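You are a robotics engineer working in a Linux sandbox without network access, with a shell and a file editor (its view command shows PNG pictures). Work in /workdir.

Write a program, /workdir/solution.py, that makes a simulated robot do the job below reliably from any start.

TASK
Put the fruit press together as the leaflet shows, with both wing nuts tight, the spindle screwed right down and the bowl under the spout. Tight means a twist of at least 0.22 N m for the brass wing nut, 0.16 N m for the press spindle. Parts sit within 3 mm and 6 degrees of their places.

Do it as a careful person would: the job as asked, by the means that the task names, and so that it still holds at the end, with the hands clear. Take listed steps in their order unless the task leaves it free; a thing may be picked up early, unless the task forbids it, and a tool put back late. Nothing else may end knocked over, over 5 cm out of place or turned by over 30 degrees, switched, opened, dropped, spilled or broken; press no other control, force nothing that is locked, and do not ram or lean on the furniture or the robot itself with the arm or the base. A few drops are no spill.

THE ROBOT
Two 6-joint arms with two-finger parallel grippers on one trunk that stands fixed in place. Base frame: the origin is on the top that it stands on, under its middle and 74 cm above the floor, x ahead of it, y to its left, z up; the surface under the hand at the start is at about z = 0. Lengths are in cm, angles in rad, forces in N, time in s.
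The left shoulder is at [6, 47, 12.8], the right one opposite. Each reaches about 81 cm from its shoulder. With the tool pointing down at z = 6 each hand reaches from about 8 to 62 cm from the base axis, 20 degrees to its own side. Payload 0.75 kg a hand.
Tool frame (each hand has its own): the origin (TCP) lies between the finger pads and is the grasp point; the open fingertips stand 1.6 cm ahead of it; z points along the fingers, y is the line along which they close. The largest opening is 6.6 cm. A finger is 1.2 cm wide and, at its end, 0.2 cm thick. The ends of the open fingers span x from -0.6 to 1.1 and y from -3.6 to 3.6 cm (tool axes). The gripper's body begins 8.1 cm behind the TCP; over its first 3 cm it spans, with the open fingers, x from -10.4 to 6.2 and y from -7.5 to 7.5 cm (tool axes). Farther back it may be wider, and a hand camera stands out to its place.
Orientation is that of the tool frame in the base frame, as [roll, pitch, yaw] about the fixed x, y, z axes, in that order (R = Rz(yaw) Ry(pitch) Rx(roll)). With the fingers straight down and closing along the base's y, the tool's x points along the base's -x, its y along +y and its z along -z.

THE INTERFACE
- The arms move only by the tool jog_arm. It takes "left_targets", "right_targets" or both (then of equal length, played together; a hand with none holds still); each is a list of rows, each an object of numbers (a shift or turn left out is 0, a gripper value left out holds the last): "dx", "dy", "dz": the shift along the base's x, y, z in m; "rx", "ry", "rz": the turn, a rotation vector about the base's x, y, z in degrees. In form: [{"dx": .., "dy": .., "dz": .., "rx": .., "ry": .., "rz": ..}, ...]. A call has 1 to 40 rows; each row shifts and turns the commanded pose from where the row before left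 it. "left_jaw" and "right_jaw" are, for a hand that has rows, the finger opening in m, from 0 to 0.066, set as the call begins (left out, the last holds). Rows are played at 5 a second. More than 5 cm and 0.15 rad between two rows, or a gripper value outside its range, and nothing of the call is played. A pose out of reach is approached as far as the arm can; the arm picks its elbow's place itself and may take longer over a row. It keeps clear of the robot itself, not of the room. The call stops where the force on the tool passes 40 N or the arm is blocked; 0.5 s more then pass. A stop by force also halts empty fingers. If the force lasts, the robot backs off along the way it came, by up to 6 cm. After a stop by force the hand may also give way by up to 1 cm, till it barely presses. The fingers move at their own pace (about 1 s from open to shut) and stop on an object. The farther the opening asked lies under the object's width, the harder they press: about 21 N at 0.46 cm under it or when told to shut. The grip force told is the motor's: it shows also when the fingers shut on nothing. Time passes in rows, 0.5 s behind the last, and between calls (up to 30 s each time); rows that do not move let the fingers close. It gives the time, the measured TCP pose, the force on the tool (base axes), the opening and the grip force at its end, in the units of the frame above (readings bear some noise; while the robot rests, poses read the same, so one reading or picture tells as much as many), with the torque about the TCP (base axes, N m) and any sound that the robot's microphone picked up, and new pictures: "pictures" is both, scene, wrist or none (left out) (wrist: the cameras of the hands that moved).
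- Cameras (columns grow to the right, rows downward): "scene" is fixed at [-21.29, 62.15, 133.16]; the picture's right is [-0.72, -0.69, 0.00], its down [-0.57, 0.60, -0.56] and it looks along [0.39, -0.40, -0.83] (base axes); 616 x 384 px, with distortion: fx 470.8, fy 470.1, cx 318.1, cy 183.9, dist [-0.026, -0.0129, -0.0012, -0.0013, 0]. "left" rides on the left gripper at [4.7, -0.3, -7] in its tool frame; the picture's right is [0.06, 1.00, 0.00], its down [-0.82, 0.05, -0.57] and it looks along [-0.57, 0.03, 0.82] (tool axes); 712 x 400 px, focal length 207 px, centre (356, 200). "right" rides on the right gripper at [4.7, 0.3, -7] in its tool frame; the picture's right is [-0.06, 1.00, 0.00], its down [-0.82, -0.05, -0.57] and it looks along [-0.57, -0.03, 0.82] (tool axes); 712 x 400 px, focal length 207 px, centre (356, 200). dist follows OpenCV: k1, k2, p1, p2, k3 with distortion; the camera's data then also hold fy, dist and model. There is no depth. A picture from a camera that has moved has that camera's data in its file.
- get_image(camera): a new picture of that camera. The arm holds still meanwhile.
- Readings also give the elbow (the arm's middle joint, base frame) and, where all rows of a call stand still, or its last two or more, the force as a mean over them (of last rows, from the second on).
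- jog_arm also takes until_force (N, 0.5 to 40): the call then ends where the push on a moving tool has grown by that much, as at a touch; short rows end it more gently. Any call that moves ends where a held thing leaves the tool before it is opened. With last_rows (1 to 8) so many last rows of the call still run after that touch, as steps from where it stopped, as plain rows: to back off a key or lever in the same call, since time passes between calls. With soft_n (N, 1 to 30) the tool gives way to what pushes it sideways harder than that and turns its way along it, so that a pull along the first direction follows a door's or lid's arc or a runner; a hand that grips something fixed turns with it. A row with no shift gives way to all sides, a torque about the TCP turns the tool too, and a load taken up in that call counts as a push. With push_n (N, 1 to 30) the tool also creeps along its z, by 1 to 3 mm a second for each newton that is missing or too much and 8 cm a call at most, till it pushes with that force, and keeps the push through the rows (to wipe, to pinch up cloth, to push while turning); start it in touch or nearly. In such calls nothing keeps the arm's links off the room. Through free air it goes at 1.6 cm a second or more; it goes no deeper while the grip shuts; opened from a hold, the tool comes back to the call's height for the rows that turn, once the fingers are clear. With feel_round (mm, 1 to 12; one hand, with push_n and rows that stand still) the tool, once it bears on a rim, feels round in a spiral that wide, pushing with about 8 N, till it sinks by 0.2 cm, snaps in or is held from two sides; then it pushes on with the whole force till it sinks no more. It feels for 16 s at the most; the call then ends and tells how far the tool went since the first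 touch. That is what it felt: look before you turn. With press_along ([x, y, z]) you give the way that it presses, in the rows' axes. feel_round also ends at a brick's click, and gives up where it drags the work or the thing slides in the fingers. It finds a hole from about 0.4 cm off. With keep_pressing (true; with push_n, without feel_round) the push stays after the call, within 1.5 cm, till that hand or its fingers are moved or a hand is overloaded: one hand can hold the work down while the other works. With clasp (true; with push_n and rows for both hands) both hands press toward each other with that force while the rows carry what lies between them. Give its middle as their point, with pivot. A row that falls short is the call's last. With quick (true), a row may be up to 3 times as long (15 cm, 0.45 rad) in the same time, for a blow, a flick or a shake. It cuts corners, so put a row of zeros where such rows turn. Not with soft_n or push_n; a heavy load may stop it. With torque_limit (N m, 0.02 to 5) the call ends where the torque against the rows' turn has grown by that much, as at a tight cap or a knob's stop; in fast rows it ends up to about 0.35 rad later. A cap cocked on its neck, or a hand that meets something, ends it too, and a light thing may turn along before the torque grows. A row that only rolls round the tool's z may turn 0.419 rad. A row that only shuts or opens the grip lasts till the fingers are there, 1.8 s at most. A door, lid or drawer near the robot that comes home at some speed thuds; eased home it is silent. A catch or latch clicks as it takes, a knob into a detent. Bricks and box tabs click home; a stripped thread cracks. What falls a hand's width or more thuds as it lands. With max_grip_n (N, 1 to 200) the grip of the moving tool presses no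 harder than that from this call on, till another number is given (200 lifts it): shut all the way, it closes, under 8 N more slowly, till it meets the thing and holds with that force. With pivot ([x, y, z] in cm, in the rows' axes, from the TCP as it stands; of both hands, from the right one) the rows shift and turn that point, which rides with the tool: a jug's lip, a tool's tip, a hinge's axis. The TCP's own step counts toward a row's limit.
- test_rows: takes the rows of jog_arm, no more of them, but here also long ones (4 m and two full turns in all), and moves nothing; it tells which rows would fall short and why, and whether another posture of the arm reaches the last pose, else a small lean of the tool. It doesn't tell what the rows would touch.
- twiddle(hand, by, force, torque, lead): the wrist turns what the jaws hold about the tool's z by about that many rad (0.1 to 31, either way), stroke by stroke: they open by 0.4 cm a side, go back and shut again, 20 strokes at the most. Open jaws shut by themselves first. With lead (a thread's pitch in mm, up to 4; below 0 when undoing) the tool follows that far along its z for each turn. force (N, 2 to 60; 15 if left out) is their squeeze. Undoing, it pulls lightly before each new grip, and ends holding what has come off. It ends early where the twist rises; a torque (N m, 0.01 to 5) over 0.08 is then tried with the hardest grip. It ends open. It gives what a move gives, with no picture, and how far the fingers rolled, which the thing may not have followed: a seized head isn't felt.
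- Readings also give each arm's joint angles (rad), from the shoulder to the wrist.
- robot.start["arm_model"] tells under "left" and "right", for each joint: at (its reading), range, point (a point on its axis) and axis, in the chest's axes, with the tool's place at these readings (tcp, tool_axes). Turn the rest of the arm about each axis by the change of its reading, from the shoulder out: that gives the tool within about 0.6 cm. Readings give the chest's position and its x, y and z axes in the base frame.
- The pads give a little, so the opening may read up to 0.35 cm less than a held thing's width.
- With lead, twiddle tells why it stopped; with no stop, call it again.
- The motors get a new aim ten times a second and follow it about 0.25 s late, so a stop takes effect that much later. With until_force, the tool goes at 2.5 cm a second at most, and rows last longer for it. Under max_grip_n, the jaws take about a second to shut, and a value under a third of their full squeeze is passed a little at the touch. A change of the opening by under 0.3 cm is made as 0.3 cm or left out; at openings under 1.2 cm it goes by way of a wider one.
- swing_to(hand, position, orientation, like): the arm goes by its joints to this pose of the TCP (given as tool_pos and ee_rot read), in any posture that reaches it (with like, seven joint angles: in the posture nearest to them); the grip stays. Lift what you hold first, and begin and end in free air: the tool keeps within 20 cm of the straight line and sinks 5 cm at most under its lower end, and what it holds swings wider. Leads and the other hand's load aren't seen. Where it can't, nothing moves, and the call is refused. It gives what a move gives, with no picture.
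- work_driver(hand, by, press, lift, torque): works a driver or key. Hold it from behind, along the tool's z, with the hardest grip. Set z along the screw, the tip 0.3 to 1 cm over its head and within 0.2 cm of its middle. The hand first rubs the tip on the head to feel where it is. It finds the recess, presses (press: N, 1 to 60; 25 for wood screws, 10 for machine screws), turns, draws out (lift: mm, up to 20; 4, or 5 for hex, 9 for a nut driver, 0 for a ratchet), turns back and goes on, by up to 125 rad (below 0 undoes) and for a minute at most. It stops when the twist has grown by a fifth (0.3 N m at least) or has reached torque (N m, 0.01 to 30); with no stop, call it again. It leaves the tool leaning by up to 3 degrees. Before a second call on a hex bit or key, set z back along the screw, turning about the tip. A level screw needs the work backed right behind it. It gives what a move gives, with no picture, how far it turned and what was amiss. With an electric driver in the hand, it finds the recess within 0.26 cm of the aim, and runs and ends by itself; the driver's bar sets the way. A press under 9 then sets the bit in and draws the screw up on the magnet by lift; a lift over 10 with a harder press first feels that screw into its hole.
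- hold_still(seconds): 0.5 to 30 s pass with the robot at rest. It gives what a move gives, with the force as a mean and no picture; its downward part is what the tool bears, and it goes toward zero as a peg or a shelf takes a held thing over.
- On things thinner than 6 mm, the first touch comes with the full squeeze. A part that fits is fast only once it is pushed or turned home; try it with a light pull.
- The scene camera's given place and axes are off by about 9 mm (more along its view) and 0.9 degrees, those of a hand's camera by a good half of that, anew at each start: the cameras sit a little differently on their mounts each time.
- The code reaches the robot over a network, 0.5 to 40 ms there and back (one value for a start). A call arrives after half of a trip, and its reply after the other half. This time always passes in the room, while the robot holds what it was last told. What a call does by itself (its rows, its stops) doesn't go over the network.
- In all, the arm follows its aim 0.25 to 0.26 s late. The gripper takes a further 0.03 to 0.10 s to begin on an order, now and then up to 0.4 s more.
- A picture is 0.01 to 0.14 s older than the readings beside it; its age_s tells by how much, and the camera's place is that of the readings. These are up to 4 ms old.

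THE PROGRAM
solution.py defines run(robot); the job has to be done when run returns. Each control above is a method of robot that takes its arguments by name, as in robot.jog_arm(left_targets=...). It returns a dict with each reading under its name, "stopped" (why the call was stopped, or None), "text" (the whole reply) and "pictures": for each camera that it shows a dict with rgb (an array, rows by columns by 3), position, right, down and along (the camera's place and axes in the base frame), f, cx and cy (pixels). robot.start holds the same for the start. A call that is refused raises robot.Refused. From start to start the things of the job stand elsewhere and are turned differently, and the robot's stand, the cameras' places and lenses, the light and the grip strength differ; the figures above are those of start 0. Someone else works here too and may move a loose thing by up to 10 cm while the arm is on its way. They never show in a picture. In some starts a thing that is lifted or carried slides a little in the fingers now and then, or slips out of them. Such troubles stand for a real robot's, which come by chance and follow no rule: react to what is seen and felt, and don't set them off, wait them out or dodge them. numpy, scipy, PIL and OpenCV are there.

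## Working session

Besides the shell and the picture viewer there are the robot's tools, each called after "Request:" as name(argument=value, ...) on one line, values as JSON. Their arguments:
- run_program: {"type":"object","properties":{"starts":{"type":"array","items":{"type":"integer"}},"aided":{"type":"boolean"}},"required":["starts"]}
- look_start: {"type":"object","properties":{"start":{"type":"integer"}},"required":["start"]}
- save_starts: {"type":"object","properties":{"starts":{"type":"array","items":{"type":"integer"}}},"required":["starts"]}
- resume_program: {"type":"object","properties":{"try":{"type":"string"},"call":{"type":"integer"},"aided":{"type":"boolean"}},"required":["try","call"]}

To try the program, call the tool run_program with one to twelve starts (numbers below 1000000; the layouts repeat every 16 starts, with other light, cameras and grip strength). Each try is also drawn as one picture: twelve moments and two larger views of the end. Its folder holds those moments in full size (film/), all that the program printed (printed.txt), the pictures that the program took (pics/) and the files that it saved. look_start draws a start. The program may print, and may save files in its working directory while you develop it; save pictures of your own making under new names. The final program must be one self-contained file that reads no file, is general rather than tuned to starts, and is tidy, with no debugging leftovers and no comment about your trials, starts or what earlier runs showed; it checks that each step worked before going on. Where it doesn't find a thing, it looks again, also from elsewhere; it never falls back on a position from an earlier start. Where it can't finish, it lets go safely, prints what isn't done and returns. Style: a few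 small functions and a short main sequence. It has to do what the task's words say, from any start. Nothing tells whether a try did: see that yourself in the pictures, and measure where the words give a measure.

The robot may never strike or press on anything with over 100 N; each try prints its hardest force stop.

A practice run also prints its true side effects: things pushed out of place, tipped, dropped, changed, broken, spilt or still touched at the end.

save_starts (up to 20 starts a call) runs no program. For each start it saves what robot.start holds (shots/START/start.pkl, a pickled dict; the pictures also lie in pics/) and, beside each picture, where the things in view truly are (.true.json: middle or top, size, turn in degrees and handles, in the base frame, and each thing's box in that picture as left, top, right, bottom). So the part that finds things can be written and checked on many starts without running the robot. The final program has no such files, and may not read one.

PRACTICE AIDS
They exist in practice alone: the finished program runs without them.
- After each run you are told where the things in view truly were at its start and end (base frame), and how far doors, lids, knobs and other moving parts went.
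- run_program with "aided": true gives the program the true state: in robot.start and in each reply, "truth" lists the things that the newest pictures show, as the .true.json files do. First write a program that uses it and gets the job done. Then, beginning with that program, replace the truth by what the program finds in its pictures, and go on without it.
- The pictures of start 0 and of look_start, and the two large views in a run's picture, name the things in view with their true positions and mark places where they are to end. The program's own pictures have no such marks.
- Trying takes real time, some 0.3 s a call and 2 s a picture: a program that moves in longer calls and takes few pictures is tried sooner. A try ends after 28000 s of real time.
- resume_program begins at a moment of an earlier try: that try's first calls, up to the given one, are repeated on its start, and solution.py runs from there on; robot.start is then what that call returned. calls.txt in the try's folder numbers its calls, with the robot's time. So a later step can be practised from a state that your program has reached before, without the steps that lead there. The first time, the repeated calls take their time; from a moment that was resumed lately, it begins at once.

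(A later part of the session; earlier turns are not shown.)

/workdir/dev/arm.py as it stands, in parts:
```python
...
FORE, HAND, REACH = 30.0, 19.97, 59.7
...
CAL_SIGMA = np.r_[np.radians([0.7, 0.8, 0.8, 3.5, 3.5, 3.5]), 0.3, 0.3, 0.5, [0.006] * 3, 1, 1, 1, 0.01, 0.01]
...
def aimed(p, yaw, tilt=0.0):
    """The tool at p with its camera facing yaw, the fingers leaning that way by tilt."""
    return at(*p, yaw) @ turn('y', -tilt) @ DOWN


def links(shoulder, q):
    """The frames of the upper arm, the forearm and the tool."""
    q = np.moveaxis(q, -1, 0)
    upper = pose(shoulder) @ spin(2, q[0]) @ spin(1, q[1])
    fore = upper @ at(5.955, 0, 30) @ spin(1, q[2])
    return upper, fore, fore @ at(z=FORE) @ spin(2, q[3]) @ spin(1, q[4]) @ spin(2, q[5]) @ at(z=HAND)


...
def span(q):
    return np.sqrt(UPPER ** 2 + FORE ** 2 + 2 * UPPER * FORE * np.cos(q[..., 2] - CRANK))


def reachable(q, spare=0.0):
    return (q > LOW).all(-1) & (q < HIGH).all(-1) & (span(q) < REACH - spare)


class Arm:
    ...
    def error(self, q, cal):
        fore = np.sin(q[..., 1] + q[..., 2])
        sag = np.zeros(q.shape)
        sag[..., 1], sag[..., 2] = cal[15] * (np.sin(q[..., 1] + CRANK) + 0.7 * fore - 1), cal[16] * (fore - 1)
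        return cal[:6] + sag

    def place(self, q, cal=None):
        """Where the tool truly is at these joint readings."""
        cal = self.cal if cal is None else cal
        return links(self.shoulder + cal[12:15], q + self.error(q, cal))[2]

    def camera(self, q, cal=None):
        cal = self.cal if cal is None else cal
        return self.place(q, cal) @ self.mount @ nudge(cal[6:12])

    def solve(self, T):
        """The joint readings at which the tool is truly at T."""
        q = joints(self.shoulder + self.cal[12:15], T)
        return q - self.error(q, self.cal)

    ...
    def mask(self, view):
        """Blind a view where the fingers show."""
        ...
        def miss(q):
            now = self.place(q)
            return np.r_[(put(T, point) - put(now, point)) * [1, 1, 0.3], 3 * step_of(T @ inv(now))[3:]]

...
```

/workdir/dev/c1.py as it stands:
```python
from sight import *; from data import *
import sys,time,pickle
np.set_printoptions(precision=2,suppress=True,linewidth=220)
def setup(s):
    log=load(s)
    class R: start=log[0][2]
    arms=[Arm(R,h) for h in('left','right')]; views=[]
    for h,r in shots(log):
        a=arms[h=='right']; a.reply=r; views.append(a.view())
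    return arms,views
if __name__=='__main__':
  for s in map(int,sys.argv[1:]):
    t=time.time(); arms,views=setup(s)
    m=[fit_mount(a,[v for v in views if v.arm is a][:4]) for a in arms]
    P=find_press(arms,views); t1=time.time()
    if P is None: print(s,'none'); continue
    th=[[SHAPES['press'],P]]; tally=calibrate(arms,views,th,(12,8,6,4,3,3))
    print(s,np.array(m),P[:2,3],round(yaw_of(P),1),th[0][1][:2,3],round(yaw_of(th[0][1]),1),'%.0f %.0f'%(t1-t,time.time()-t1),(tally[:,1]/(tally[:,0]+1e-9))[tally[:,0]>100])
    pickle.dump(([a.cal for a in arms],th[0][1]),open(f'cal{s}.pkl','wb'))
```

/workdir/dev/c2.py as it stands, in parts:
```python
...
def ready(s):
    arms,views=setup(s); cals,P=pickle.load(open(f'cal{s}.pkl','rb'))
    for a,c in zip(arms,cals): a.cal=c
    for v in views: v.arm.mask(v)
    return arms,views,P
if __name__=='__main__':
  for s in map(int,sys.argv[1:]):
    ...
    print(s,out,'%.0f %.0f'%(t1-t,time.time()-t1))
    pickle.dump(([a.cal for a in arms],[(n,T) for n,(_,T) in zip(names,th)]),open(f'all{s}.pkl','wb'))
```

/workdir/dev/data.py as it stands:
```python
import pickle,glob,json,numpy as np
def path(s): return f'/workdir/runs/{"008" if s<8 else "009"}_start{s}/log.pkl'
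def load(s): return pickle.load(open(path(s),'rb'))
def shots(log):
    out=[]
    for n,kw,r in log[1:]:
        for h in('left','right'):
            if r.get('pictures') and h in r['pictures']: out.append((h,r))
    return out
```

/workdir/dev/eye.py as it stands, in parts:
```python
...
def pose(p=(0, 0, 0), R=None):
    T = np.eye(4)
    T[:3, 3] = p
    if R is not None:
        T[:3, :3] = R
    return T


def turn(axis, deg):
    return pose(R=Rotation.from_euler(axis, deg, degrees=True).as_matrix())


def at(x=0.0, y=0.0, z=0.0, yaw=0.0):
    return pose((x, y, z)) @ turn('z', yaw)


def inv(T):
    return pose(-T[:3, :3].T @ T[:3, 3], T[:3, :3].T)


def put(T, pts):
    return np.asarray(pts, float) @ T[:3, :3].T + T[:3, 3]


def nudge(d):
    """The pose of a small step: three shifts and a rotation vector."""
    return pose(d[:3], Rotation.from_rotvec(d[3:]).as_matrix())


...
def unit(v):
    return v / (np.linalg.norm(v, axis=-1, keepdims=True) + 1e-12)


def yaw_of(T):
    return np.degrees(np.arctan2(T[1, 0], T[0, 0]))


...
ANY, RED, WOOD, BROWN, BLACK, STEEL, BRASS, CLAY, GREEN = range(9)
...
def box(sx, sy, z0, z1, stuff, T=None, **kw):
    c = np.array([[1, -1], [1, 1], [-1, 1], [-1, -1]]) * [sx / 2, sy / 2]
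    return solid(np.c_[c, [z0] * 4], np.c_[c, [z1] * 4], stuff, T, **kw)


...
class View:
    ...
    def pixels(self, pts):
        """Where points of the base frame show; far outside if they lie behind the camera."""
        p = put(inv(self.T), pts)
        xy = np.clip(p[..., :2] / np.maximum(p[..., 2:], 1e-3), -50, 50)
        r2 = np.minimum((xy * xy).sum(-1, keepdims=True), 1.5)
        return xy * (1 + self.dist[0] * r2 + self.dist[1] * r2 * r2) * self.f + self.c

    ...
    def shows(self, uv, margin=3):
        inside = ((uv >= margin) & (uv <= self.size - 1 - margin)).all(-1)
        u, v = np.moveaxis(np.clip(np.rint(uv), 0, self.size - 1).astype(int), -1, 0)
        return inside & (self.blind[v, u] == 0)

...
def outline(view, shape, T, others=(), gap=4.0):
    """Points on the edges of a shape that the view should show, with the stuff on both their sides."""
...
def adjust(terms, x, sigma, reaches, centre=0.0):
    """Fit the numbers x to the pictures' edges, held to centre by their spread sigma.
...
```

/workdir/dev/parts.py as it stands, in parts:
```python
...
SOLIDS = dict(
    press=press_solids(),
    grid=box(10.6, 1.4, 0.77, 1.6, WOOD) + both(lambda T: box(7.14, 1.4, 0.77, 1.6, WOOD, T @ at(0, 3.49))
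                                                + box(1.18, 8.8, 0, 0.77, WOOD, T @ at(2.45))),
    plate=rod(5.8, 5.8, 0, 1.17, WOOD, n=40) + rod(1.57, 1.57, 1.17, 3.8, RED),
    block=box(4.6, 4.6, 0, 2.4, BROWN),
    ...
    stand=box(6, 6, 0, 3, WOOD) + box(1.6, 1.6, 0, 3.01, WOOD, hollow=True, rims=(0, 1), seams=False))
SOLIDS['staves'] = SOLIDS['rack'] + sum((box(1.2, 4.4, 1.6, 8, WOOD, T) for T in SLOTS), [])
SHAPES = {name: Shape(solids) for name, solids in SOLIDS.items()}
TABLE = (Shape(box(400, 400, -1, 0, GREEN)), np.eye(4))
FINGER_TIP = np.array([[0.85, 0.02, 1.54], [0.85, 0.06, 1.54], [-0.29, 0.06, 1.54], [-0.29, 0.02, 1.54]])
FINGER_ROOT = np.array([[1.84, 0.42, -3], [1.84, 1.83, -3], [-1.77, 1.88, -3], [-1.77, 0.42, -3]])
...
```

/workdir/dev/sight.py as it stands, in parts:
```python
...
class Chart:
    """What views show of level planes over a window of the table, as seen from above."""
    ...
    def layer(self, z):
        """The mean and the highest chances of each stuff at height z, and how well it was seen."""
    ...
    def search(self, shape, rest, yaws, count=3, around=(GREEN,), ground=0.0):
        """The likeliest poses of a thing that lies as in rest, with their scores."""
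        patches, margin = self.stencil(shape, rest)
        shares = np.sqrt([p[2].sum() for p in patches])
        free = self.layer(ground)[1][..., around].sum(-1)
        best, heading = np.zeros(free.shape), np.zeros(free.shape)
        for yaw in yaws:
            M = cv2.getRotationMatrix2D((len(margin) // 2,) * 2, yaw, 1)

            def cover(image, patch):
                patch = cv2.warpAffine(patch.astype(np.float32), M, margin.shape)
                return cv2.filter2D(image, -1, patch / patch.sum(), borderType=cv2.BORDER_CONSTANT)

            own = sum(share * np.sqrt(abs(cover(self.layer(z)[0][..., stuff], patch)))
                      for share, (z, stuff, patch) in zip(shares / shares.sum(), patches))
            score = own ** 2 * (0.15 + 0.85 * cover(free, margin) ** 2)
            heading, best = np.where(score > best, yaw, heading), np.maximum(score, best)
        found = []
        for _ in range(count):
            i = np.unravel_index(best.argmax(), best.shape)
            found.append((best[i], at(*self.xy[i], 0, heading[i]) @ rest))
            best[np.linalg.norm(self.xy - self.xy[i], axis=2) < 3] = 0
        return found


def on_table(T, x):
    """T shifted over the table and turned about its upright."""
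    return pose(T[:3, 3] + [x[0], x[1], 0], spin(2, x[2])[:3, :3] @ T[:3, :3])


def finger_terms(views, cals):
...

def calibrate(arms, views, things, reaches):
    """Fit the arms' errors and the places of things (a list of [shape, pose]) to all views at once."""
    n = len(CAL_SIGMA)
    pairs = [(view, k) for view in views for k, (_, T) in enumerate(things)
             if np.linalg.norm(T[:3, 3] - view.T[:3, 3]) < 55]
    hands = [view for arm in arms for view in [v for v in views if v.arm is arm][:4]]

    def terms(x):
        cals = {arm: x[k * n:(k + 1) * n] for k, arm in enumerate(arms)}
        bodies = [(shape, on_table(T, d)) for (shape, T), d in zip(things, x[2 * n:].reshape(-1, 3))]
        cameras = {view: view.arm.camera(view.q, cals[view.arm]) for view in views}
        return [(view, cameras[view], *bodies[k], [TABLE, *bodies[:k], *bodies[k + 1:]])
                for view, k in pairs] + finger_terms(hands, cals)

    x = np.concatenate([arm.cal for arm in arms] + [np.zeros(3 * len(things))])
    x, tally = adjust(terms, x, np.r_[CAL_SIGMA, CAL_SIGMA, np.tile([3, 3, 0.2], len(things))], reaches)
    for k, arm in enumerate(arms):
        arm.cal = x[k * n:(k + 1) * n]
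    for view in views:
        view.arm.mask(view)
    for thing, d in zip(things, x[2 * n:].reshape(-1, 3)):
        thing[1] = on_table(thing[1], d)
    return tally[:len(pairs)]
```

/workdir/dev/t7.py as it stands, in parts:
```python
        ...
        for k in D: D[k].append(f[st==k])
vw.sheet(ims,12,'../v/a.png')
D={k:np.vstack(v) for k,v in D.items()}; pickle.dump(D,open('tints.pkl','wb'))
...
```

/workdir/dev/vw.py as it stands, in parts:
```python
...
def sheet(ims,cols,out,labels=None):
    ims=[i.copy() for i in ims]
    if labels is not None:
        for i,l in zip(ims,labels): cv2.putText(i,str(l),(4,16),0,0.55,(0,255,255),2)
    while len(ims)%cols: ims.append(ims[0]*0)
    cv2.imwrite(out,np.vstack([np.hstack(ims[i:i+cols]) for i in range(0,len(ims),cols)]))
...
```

```bash
cd /workdir/dev; cat > t8.py <<'E'
from c2 import *; import vw
def ready2(s):
    arms,views=setup(s); cals,th=pickle.load(open(f'all{s}.pkl','rb'))
    for a,c in zip(arms,cals): a.cal=c
    for v in views: v.arm.mask(v)
    return arms,views,th
def crop(v,bodies,c,r=36,s=2.5,g=.7):
    im=vw.big(vw.up(v.rgb,g),s)
    for i,(sh,T) in enumerate(bodies):
        L=outline(v,sh,T,bodies[:i]+bodies[i+1:],gap=3)
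        for u,w in (v.size-.5-L['uv'])*s-.5: cv2.circle(im,(int(u*4),int(w*4)),2,(255,255,0),-1,cv2.LINE_AA,2)
    u,w=(v.size-.5-v.pixels(c))*s; n=int(2*r*s)
    return cv2.getRectSubPix(im,(n,n),(float(u),float(w)))
if __name__=='__main__':
  ims=[]; lab=[]
  for s in range(16):
    arms,views,th=ready2(s); T=dict(th)['spindle']; c=put(T,[0,0,4])
    for v in sorted([v for v in views if v.shows(v.pixels(c),20)],key=lambda v:np.linalg.norm(v.T[:3,3]-c))[:1+2*(s in(2,6,7,15))]:
        ims.append(crop(v,[(SHAPES['spindle'],T)],c,42)); lab.append(s)
  vw.sheet(ims,8,'../v/a.png',lab)
E
python t8.py
```

```text
(no output)
```

View /workdir/v/a.png

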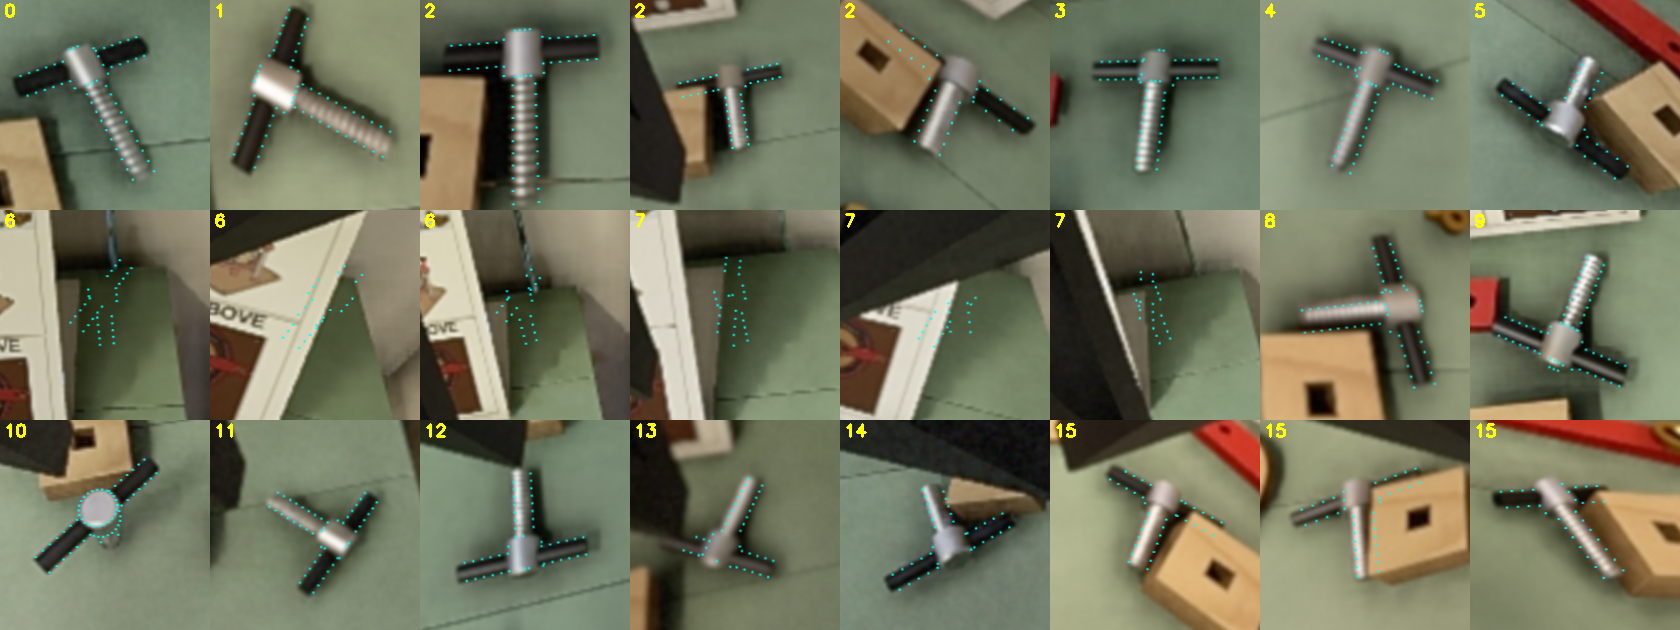

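```bash
cd /workdir/dev; cat > t9.py <<'E'
from t8 import *
ims=[]; lab=[]
for s in (6,7):
    arms,views,th=ready2(s); T=dict(th)['stand']; c=put(T,[0,0,4]); print(T[:3,3])
    for v in sorted([v for v in views if v.shows(v.pixels(c),5)],key=lambda v:np.linalg.norm(v.T[:3,3]-c))[:4]:
        ims.append(crop(v,[(SHAPES['stand'],T)],c,90,2)); lab.append(s)
    ch=Chart(views,(-5,75),(-82,82))
    for rest,y in REST['spindle']: print([(round(float(a),2),T[:2,3].round()) for a,T in ch.search(SHAPES['spindle'],rest,y,8)])
vw.sheet(ims,4,'../v/a.png',lab)
E
python t9.py
```

```text
[ 40.77 -38.19   0.  ]
[(0.58, array([4., 3.])), (0.53, array([2., 5.])), (0.5, array([ 6., -8.])), (0.49, array([-3., -4.])), (0.47, array([10.,  0.])), (0.46, array([ 66., -50.])), (0.45, array([4., 4.])), (0.43, array([  1., -10.]))]
[(0.69, array([ 67., -51.])), (0.66, array([ 64., -50.])), (0.62, array([ 1., -6.])), (0.6, array([-1., 29.])), (0.58, array([ 70., -51.])), (0.57, array([ -0., -35.])), (0.56, array([ -3., -29.])), (0.55, array([ 61., -49.]))]
[ 42.56 -35.18   0.  ]
[(0.66, array([3., 3.])), (0.62, array([1., 6.])), (0.59, array([ 5., -2.])), (0.56, array([4., 3.])), (0.5, array([ 1., 28.])), (0.5, array([-1.,  4.])), (0.5, array([ 7., -6.])), (0.47, array([  1., -10.]))]
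[(0.74, array([ 67., -46.])), (0.7, array([ 72., -49.])), (0.69, array([ 64., -46.])), (0.68, array([0., 1.])), (0.62, array([-1., -6.])), (0.58, array([ 69., -50.])), (0.58, array([10., 34.])), (0.58, array([ 70., -46.]))]
```

View /workdir/v/a.png

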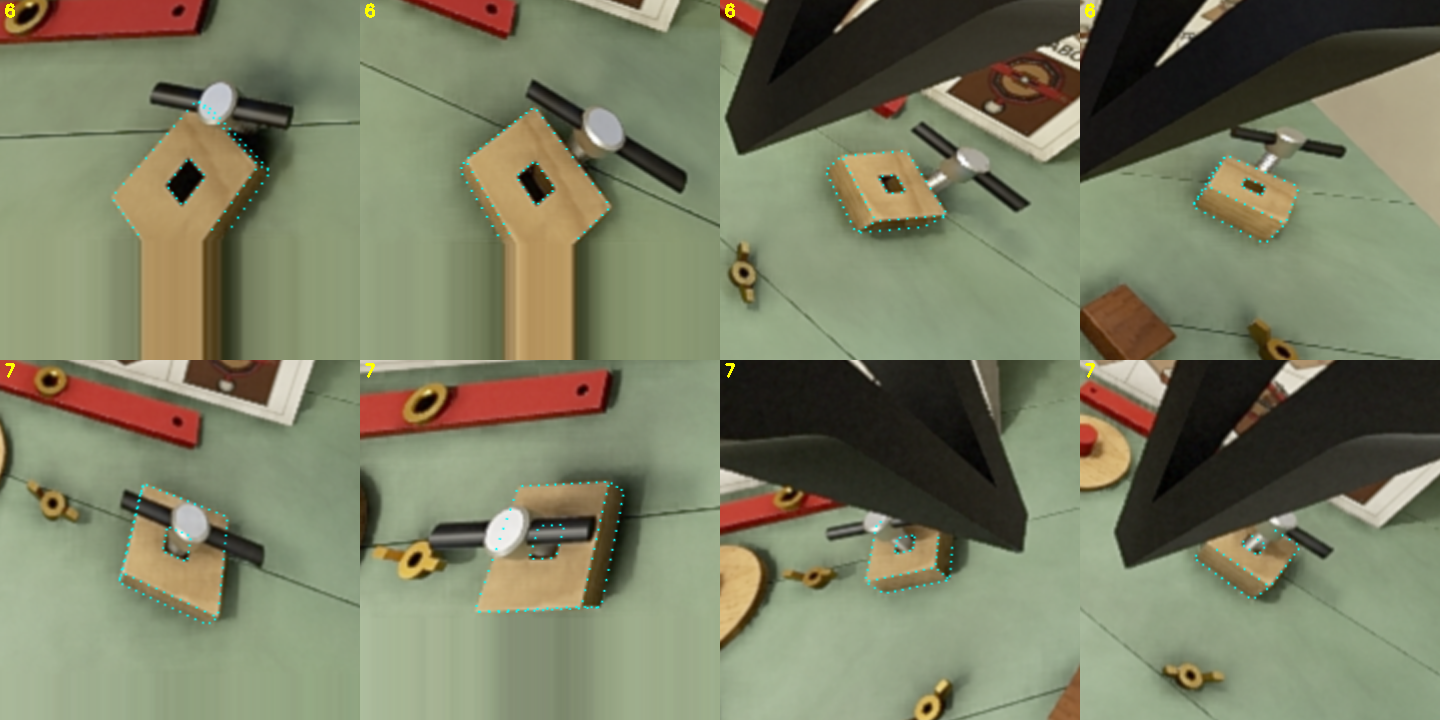

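```bash
cd /workdir/dev; cat > t10.py <<'E'
from t8 import *; from t6 import PAL
ims=[]
for s in range(16):
    arms,views,th=ready2(s)
    ch=Chart(views,(-12,85),(-92,92),.5); mean,top,seen=ch.layer(0.)
    im=(mean**2/(mean**2).sum(-1,keepdims=True))@PAL; im[top[...,GREEN]>.9]=(0,150,0); im[seen[...,0]==0]=(90,40,40)
    g=top[...,GREEN]>.9; g=cv2.erode(g.astype('u1'),np.ones((7,7)))>0; p=ch.xy[g]
    print(s,p.min(0)-1.5,p.max(0)+1.5,end=' | ')
    ims.append(np.ascontiguousarray(im[::-1,::-1].astype('u1')))
vw.sheet(ims,4,'../v/a.png',range(16))
E
python t10.py
```

```text
0 [ -7.5 -76. ] [76. 57.] | 1 [-10.5 -65.5] [72.5 67. ] | 2 [-11.5 -61. ] [71. 71.] | 3 [ -6.5 -55.5] [77.  76.5] | 4 [ -6. -66.] [77. 67.] | 5 [ -6. -66.] [76. 66.] | 6 [ -5.5 -56. ] [77.  76.5] | 7 [ -6.5 -56. ] [77. 77.] | 8 [ -6.5 -76. ] [76.5 56. ] | 9 [ -7. -66.] [76.  66.5] | 10 [-11. -72.] [72.5 60.5] | 11 [-11.5 -61.5] [72.  70.5] | 12 [ -6.  -66.5] [77.  65.5] | 13 [-13.5 -60.5] [66.5 71.5] | 14 [ -6.  -55.5] [77. 77.] | 15 [-10.  -61.5] [73.  70.5] | 
```

View /workdir/v/a.png

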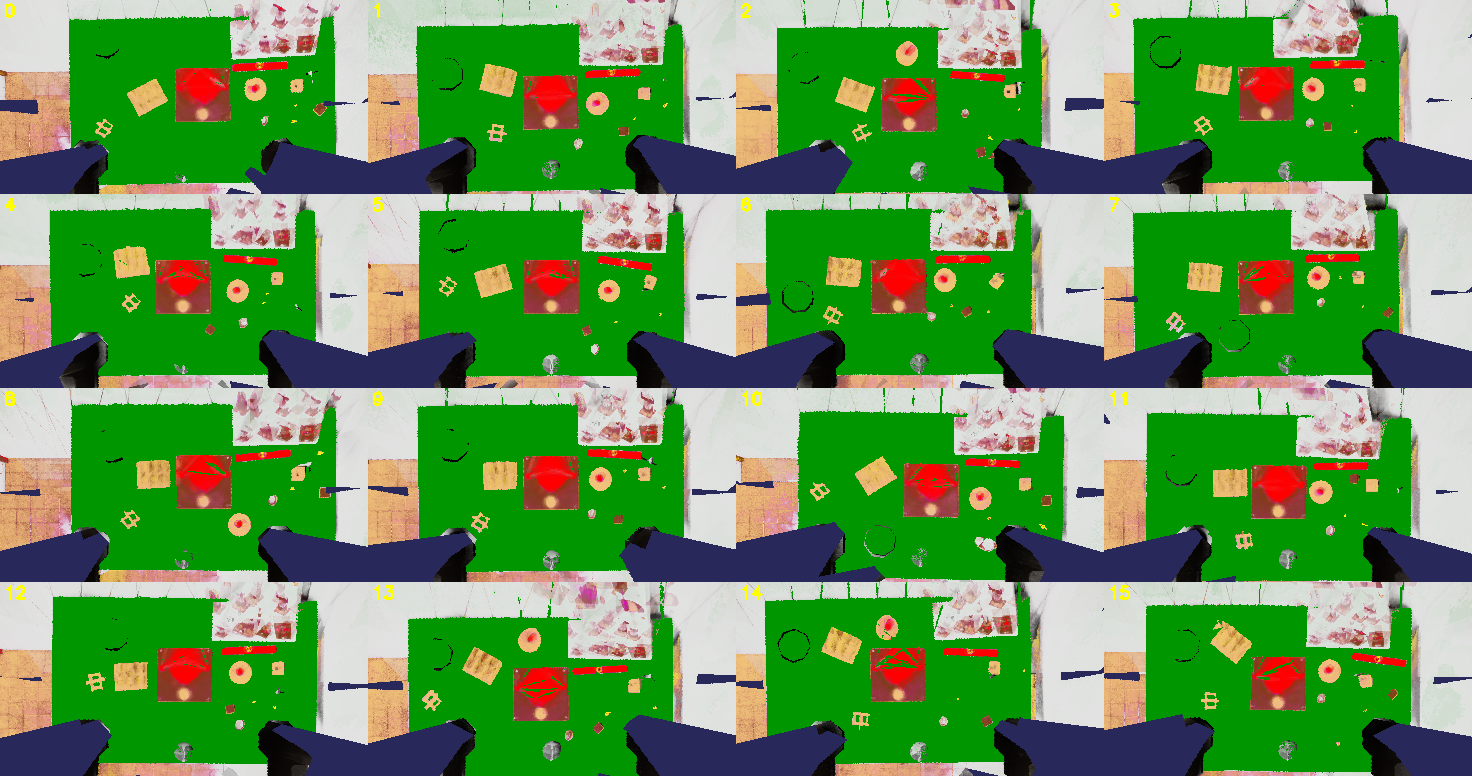

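```bash
cd /workdir/dev
python - <<'E'
s=open('parts.py').read()
s=s.replace('''SOLIDS['staves'] =''','''SOLIDS['leaflet'] = sum((box(18 - 1.5 * k, 42, 0, 3 * k + 3, STEEL, at(0.75 * k)) for k in range(9)), [])
SOLIDS['sheet'] = box(18, 42, 0, 0.3, STEEL)
SOLIDS['staves'] =''')
s+='''

class Thing:
    def __init__(self, kind, T):
        self.kind, self.shape, self.T = kind, SHAPES[kind], T
        self.placed = False

    @property
    def body(self):
        return self.shape, self.T

    @property
    def middle(self):
        return put(self.T, (self.shape.corners.min(0) + self.shape.corners.max(0)) / 2)
'''
open('parts.py','w').write(s)
s=open('sight.py').read()
a=s.index("def calibrate(")
s=s[:a]+'''def calibrate(arms, views, things, reaches):
    """Fit the arms' errors and the places of things to all views at once."""
    n = len(CAL_SIGMA)
    pairs = [(view, k) for view in views for k, thing in enumerate(things)
             if np.linalg.norm(thing.T[:3, 3] - view.T[:3, 3]) < 55]
    hands = [view for arm in arms for view in [v for v in views if v.arm is arm][:4]]

    def terms(x):
        cals = {arm: x[k * n:(k + 1) * n] for k, arm in enumerate(arms)}
        bodies = [(thing.shape, on_table(thing.T, d)) for thing, d in zip(things, x[2 * n:].reshape(-1, 3))]
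        cameras = {view: view.arm.camera(view.q, cals[view.arm]) for view in views}
        return [(view, cameras[view], *bodies[k], [TABLE, *bodies[:k], *bodies[k + 1:]])
                for view, k in pairs] + finger_terms(hands, cals)

    x = np.concatenate([arm.cal for arm in arms] + [np.zeros(3 * len(things))])
    x, tally = adjust(terms, x, np.r_[CAL_SIGMA, CAL_SIGMA, np.tile([3, 3, 0.2], len(things))], reaches)
    for k, arm in enumerate(arms):
        arm.cal = x[k * n:(k + 1) * n]
    for view in views:
        view.arm.mask(view)
    for thing, d in zip(things, x[2 * n:].reshape(-1, 3)):
        thing.T = on_table(thing.T, d)
    return tally[:len(pairs), 1].sum() / tally[:len(pairs), 0].sum()


def fit(views, shape, T, sigma, others=(), pivot=None, reaches=(8, 5, 3, 3)):
    """A pose refined within sigma (along and about the axes of pivot), and the share of its edges that were seen."""
    pivot = pose(put(T, shape.corners.mean(0))) if pivot is None else pivot
    cameras, rest = [view.T for view in views], inv(pivot) @ T

    def terms(x):
        return [(view, camera, shape, pivot @ nudge(x) @ rest, [TABLE, *others]) for view, camera in zip(views, cameras)]

    x, tally = adjust(terms, np.zeros(6), sigma, reaches)
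    return pivot @ nudge(x) @ rest, tally[:, 1].sum() / (tally[:, 0].sum() + 3)


def nearest(views, p, count=4):
    seeing = [view for view in views if view.shows(view.pixels(p), 8)]
    return sorted(seeing, key=lambda view: np.linalg.norm(view.T[:3, 3] - p))[:count]


UPRIGHT = np.eye(4)
RESTS = dict(  # how each thing may rest, the turn after which it looks the same, and the step of the search
    staves=[(UPRIGHT, 180, 5)], stand=[(UPRIGHT, 90, 10)], grid=[(UPRIGHT, 180, 10)], plate=[(UPRIGHT, 1, 1)],
    block=[(UPRIGHT, 90, 10)], hoop=[(UPRIGHT, 45, 5)], beam=[(UPRIGHT, 180, 3)], nut=[(UPRIGHT, 180, 15)],
    bowl=[(UPRIGHT, 1, 1)], spindle=[(at(-4, 0, 1.07) @ turn('y', 90) @ turn('z', 90), 360, 10), (UPRIGHT, 180, 10)])
ON_TABLE = (1, 1, 0.1, 0.01, 0.01, 0.2)


def find(kind, chart, known):
    """The best sighting of a thing that isn't among the known ones, or None."""
    best, merit = None, 0.1
    others = [thing.body for thing in known]
    for rest, period, step in RESTS[kind]:
        around = (GREEN, WOOD) if kind == 'spindle' else (GREEN,)
        for score, T in chart.search(SHAPES[kind], rest, range(0, period, step), 6, around):
            thing = Thing(kind, T)
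            if any(np.linalg.norm(k.middle - thing.middle) < 2.5 for k in known if k.kind == kind):
                continue
            sigma = (1, 1, 0.5, 0.05, 0.05, 0.2) if kind == 'spindle' else ON_TABLE
            thing.T, support = fit(nearest(chart.views, thing.middle), thing.shape, T, sigma, others)
            if support > 0.36 and score * support ** 2 > merit:
                best, merit = thing, score * support ** 2
    return best


def table_extent(views):
    """The spans of the green table top in x and y."""
    chart = Chart(views, (-10, 95), (-95, 95), 0.6)
    green = cv2.erode((chart.layer(0.0)[0][..., GREEN] > 0.8).astype(np.uint8), np.ones((7, 7), np.uint8))
    _, labels, stats, _ = cv2.connectedComponentsWithStats(green)
    xy = chart.xy[labels == 1 + stats[1:, cv2.CC_STAT_AREA].argmax()]
    return np.c_[xy.min(0) - 1.8, xy.max(0) + 1.8]
'''
s=s.replace("free = self.layer(ground)[1][..., around].sum(-1)","free = self.layer(ground)[1][..., around].max(-1)")
open('sight.py','w').write(s)
E
cat > plan.py <<'E'
from sight import *
from scipy.sparse.csgraph import dijkstra

# ---------------------------------------------------------------- keeping clear


class Room:
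    """A map of heights that tells how near a point comes to anything."""
    CELL, CORNER = 0.2, np.array([-20.0, -100.0])
    STEPS = np.array([0, 1, 2, 4, 6, 9, 13, 18, 25, 35])

    def __init__(self, bodies, extent):
        height = np.zeros((600, 1000), np.float32)
        for corners in sorted((put(T, s['corners']) for shape, T in bodies for s in shape.solids),
                              key=lambda c: c[:, 2].max()):
            ji = np.rint((corners[:, :2] - self.CORNER)[:, ::-1] / self.CELL * 16).astype(np.int32)
            cv2.fillConvexPoly(height, cv2.convexHull(ji), float(corners[:, 2].max()), shift=4)
        back, right = ((np.array([extent[0, 1] + 0.5, extent[1, 0] - 4]) - self.CORNER) / self.CELL).astype(int)
        height[back:], height[:, :max(right, 0)] = 200, 200
        layers = [height]
        for grow in np.diff(self.STEPS):
            layers.append(cv2.dilate(layers[-1], cv2.getStructuringElement(cv2.MORPH_ELLIPSE, (2 * grow + 1,) * 2)))
        self.layers = np.stack(layers, -1)

    def gap(self, pts):
        ij = np.clip(np.rint((pts[..., :2] - self.CORNER) / self.CELL).astype(int), 0, [599, 999])
        above = pts[..., 2:].astype(np.float32) - self.layers[ij[..., 0], ij[..., 1]]
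        return np.minimum(above, (self.STEPS * self.CELL + 0.05).astype(np.float32)).max(-1)


def lattice(xs, ys, zs, step):
    """Points on the faces of a box."""
    axes = [np.linspace(*s, int(np.ceil(abs(s[1] - s[0]) / step)) + 1) for s in (xs, ys, zs)]
    pts = np.stack(np.meshgrid(*axes), -1).reshape(-1, 3)
    return pts[((pts == pts.min(0)) | (pts == pts.max(0))).any(1)]


def finger_points(width):
    rim = [np.r_[s, (s + np.roll(s, 1, 0))[::2] / 2] for s in (FINGER_TIP, FINGER_ROOT)]
    pts = np.vstack([rim[0] + share * (rim[1] - rim[0]) for share in (0, 0.1, 0.22, 0.36, 0.52, 0.72, 1)])
    pts = pts + [0, width / 2, 0]
    return np.r_[pts, pts * [1, -1, 1]]


def gripper_points(width):
    roots = lattice((-2.3, 3), (width / 2 + 0.6, width / 2 + 3.2), (-4.8, -7.5), 2.7)
    return np.r_[roots, roots * [1, -1, 1], lattice((-3.4, 6), (-7.4, 7.4), (-8.3, -11.5), 2.5),
                 lattice((-10.8, -4), (-2.7, 2.7), (-9.7, -14.5), 2.8), lattice((-3.5, 3.5), (-3.5, 3.5), (-14, -21), 3.6)]


def part_points(shape):
    ends = shape.edges[shape.edges[:, 12] > 0, :6]
    pts = np.vstack([shape.corners] + [np.linspace(e[:3], e[3:], int(np.linalg.norm(e[3:] - e[:3]) / 0.8) + 2) for e in ends])
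    return pts[np.unique(np.rint(pts / 0.9), axis=0, return_index=True)[1]]


def clearance(room, arm, q, width, load=None):
    """How near the fingers, and the rest with what they hold, come to the room at these joint readings."""
    _, fore, tool = links(arm.shoulder + arm.cal[12:15], q + arm.error(q, arm.cal))

    def gap(T, pts):
        return room.gap(np.einsum('nij,kj->nki', T[:, :3, :3], pts) + T[:, None, :3, 3]).min(1)

    rest = np.minimum(gap(tool, gripper_points(width)) - 0.6, gap(fore, np.c_[np.zeros((6, 2)), 6 * np.arange(6)]) - 4)
    tips = gap(tool, finger_points(width))
    return np.minimum(tips, rest) if load is None else np.minimum(np.minimum(tips, rest), gap(tool, load))


def route(room, arm, goal, width, load):
    """A roomy way to the goal: joint readings, and the least clearance of each leg. None if there is none."""
    ends = np.array([arm.q, goal])
    nodes = [ends]
    for T in arm.place(ends):
        home = np.r_[unit((arm.shoulder - T[:3, 3])[:2]), 0]
        aside = np.cross(home, [0, 0, 1])
        shifts = [[0, 0, up] + back * home for up, back in ((2, 0), (5, 0), (10, 0), (4, 3), (9, 4), (14, 9), (20, 16))]
        shifts += [-d * T[:3, 2] for d in (3, 7, 13)] + [[0, 0, 2] + 3 * d for d in (aside, -aside, home, -home)]
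        nodes.append(arm.solve(np.array([pose(shift) @ T for shift in shifts])))
    nodes.append([[waist, -0.15, 1.45, 0, 1.5, roll] for waist, roll in ends[:, [0, 5]]])
    nodes = np.vstack(nodes)
    free = clearance(room, arm, nodes, width, load)
    nodes = nodes[(np.arange(len(nodes)) < 2) | reachable(nodes) & (free > 0.3)]
    length = np.linalg.norm((nodes[:, None] - nodes) * [45, 45, 35, 15, 20, 10], axis=2) + 1.5
    cost, least = length.copy(), {}
    while True:
        before = dijkstra(cost, indices=0, return_predecessors=True)[1]
        way = [1]
        while way[0] > 0:
            way.insert(0, before[way[0]])
        if way[0] < 0:
            return None
        legs = list(zip(way, way[1:]))
        if all(leg in least for leg in legs):
            return [(nodes[b], least[a, b]) for a, b in legs]
        for a, b in set(legs) - set(least):
            gaps = clearance(room, arm, np.linspace(nodes[a], nodes[b], int(length[a, b] / 0.8) + 3), width, load)
            floor = min([0.3] + [free[k] - 0.1 for k in (a, b) if k < 2])
            least[a, b] = least[b, a] = gaps.min()
            crowding = 1 + 12 * np.mean(np.clip(1 - gaps / 3, 0, 1) ** 2)
            cost[a, b] = cost[b, a] = length[a, b] * crowding if gaps.min() > floor else np.inf


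# ---------------------------------------------------------------- choosing how to take a part

PAD = np.array([0.28, 0, 1.15])
TILTS = (-8, 0, 8, 16, 24, 32, 40, 48, 56)
Grip = namedtuple('Grip', 'T width opening cost')


def grips(low, yaws, width, opening, turns=(0,), tilts=TILTS, cost=0.0):
    """Tool poses in a part's frame that bring the fingertips down to the point low."""
    found = []
    for turned, yaw, tilt in itertools.product(turns, yaws, tilts):
        p = np.add(low, [0, 0, 0.39 * np.cos(np.radians(tilt)) + 0.57 * abs(np.sin(np.radians(tilt)))])
        T = at(yaw=turned) @ aimed(p, yaw, tilt) @ pose(-PAD)
        found.append(Grip(T, width, opening, cost + ((tilt - 6) / 25) ** 2))
    return found


GRIPS = dict(
    grid=grips((0, 0, 0.35), (0, 180), 1.4, 3.2),
    plate=grips((0, 0, 1.8), range(0, 360, 15), 3.14, 5.4),
    block=grips((0, 0, 0.5), range(0, 360, 90), 4.6, 6.4),
    stave=grips((0, 0, 6), (90, 270), 1.2, 2.6) + grips((0, 0, 6.3), (0, 180), 4.4, 5.2, cost=1),
    hoop=grips((7.28, 0, 0.8), (90, 270), 1.15, 2.8, range(0, 360, 45), TILTS[:4]),
    beam=grips((0, 0, 0.3), (0, 180), 3, 4.8) + grips((3, 0, 0.3), (0, 180), 3, 4.8, (0, 180), cost=1.5),
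    nut=grips((0, 0, 0.25), (0, 180), 1.84, 3.4),
    spindle=grips((0, 0, 5.3), (0, 180), 2.14, 3.8) + grips((0, 0.2, 2.3), (90,), 1.2, 2.6, (0, 180), (50, 56, 62)),
    bowl=grips((0, 0, 1.4), range(0, 360, 15), 5.5, 6.6))
LIFT = dict(grid=2.5, plate=3, block=1.5, stave=2.4, hoop=2.5, beam=3.8, nut=1.5, spindle=1.5, bowl=1)


def effort(room, arm, kind, poses, chosen):
    """What it costs to hold a part at each pose (rows) by each chosen grip (columns); inf where it can't be done."""
    cost = np.full((len(poses), len(chosen)), np.inf)
    for k, grip in enumerate(chosen):
        tools = np.array(poses) @ grip.T
        q = arm.solve(np.stack([tools, at(z=LIFT[kind]) @ tools, tools @ at(z=-4)]))
        ok = reachable(q, 0.3).all(0) & (tools[:, 2, 2] < -0.3)
        if ok.any():
            q = q[:, ok]
            gap = [clearance(room, arm, row, grip.opening) for row in q]
            strain = np.clip(span(q).max(0) - REACH + 3, 0, 3) ** 2 / 6 + np.clip(abs(q[0, :, 5]) - 1.9, 0, 1)
            crowding = 2 * np.clip(1 - np.minimum(gap[1], gap[2]) / 1.5, 0, 1) ** 2
            cost[ok, k] = np.where(np.min(gap, 0) > 0.1, strain + crowding, np.inf)
    return cost
E
sed -i 's/^from sight import \*/import itertools\nfrom collections import namedtuple\nfrom sight import */' plan.py
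cat > c3.py <<'E'
from plan import *
from c1 import setup,time,sys,pickle
from c2 import truth
np.set_printoptions(precision=1,suppress=True,linewidth=220)
for s in map(int,sys.argv[1:]):
    arms,views=setup(s); cals,P=pickle.load(open(f'cal{s}.pkl','rb'))
    for a,c in zip(arms,cals): a.cal=c
    for v in views: v.arm.mask(v)
    t=time.time(); ext=table_extent(views); ch=Chart(views,(-2,ext[0,1]),ext[1])
    known=[Thing('press',P)]; miss=[]
    for k in('staves','stand','grid','plate','block','hoop','beam','nut','nut','bowl','spindle'):
        th=find(k,ch,known)
        if th: known.append(th)
        else: miss.append(k)
    sup=calibrate(arms,views,known,(6,4,3,3)); P=known[0].T
    sc,L=ch.search(SHAPES['sheet'],UPRIGHT,np.arange(-20,21,1.),1)[0]
    sp=known[-1]
    print(s,miss,(ext-P[:2,3:]).ravel(),round(sc,2),put(L,[-9,0,0])[:2]-P[:2,3],round(yaw_of(L)),'spindle',sp.middle,sp.T[:3,2],'%.0f'%(time.time()-t),round(sup,2))
    pickle.dump(([a.cal for a in arms],[(k.kind,k.T) for k in known]+[('leaflet',L)],ext),open(f'w{s}.pkl','wb'))
E
export OMP_NUM_THREADS=1; (python c3.py 0 1 2 3 4 5 6 7 > o1 2>&1 &) ; python c3.py 8 9 10 11 12 13 14 15 >o2 2>&1; sleep 8; cat o1 o2
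```

```text
0 [] [-48.4  35.  -66.4  66.2] 0.4 [ 15.4 -35.8] 0 spindle [ 45.1 -63.9   0.6] [1.  0.2 0. ] 12 0.67
1 [] [-48.2  35.2 -66.2  66.4] 0.51 [ 15.6 -35.9] 0 spindle [ 43.8 -57.    0.7] [0.5 0.8 0. ] 12 0.66
2 [] [-47.2  35.  -66.   65.4] 0.46 [ 15.4 -35.4] 0 spindle [ 40.3 -50.2   0.9] [1.  0.  0.1] 12 0.67
3 [] [-47.1  35.7 -66.   66. ] 0.42 [ 15.5 -24.9] 0 spindle [ 50.6 -45.    1. ] [ 1.  -0.1 -0. ] 12 0.65
4 [] [-47.4  35.4 -66.5  66.1] 0.5 [ 15.8 -35.3] 0 spindle [ 25.9 -54.5   0.5] [ 0.8 -0.6  0. ] 11 0.63
5 [] [-46.9  34.7 -66.3  65.7] 0.43 [ 14.5 -36.6] -2 spindle [ 38.6 -44.4   1.1] [-1. -0.  0.] 12 0.69
6 [] [-47.1  35.1 -66.3  66.3] 0.48 [ 15.2 -37.1] -1 spindle [ 44.1 -40.6   3.5] [-0.1  0.   1. ] 12 0.67
7 ['plate', 'block', 'beam', 'nut', 'nut', 'bowl', 'spindle'] [-33.6  34.8  -6.8  65.8] 0.14 [-36.8  31.5] -13 spindle [13.9 26.4  0.9] [-0. -0.  1.] 8 0.68
8 ['block', 'beam', 'nut', 'nut', 'bowl', 'spindle'] [-46.4  35.2 -30.4  65.6] 0.25 [15.  -7.9] 0 spindle [54.8 36.3  0.8] [-0.  0.  1.] 10 0.65
9 ['nut', 'spindle'] [-47.1  35.7 -40.1  65.5] 0.33 [ 15.8 -17.4] -1 spindle [ 21.6 -19.8   1.5] [-0.  0.  1.] 11 0.66
10 [] [-48.3  35.7 -65.8  66.2] 0.5 [ 15.2 -33. ] -1 spindle [ 29.8 -53.    3.6] [-0. -0.  1.] 12 0.67
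11 [] [-47.6  35.8 -66.4  66.2] 0.49 [ 14.5 -29.4] -4 spindle [ 34.7 -53.    0.8] [-0.7 -0.7 -0.1] 12 0.64
12 [] [-46.9  35.9 -66.3  66.3] 0.48 [ 14.2 -34.9] -3 spindle [ 31.9 -46.6   0.5] [-1.  0.  0.] 12 0.66
13 [] [-43.5  35.1 -66.1  66.5] 0.51 [ 14.9 -35.5] 0 spindle [ 38.6 -50.    1.2] [-0.9  0.5 -0.1] 11 0.61
14 ['staves', 'hoop'] [-46.9  20.9 -66.2  30.4] 0.15 [-41.6 -12.2] 0 spindle [ 38.3 -33.2   1.2] [-0.9 -0.5 -0. ] 8 0.68
15 [] [-48.7  35.9 -66.   66. ] 0.51 [ 14.8 -34.7] -3 spindle [ 35.5 -34.5   1.2] [ 1.   0.3 -0. ] 12 0.65
```

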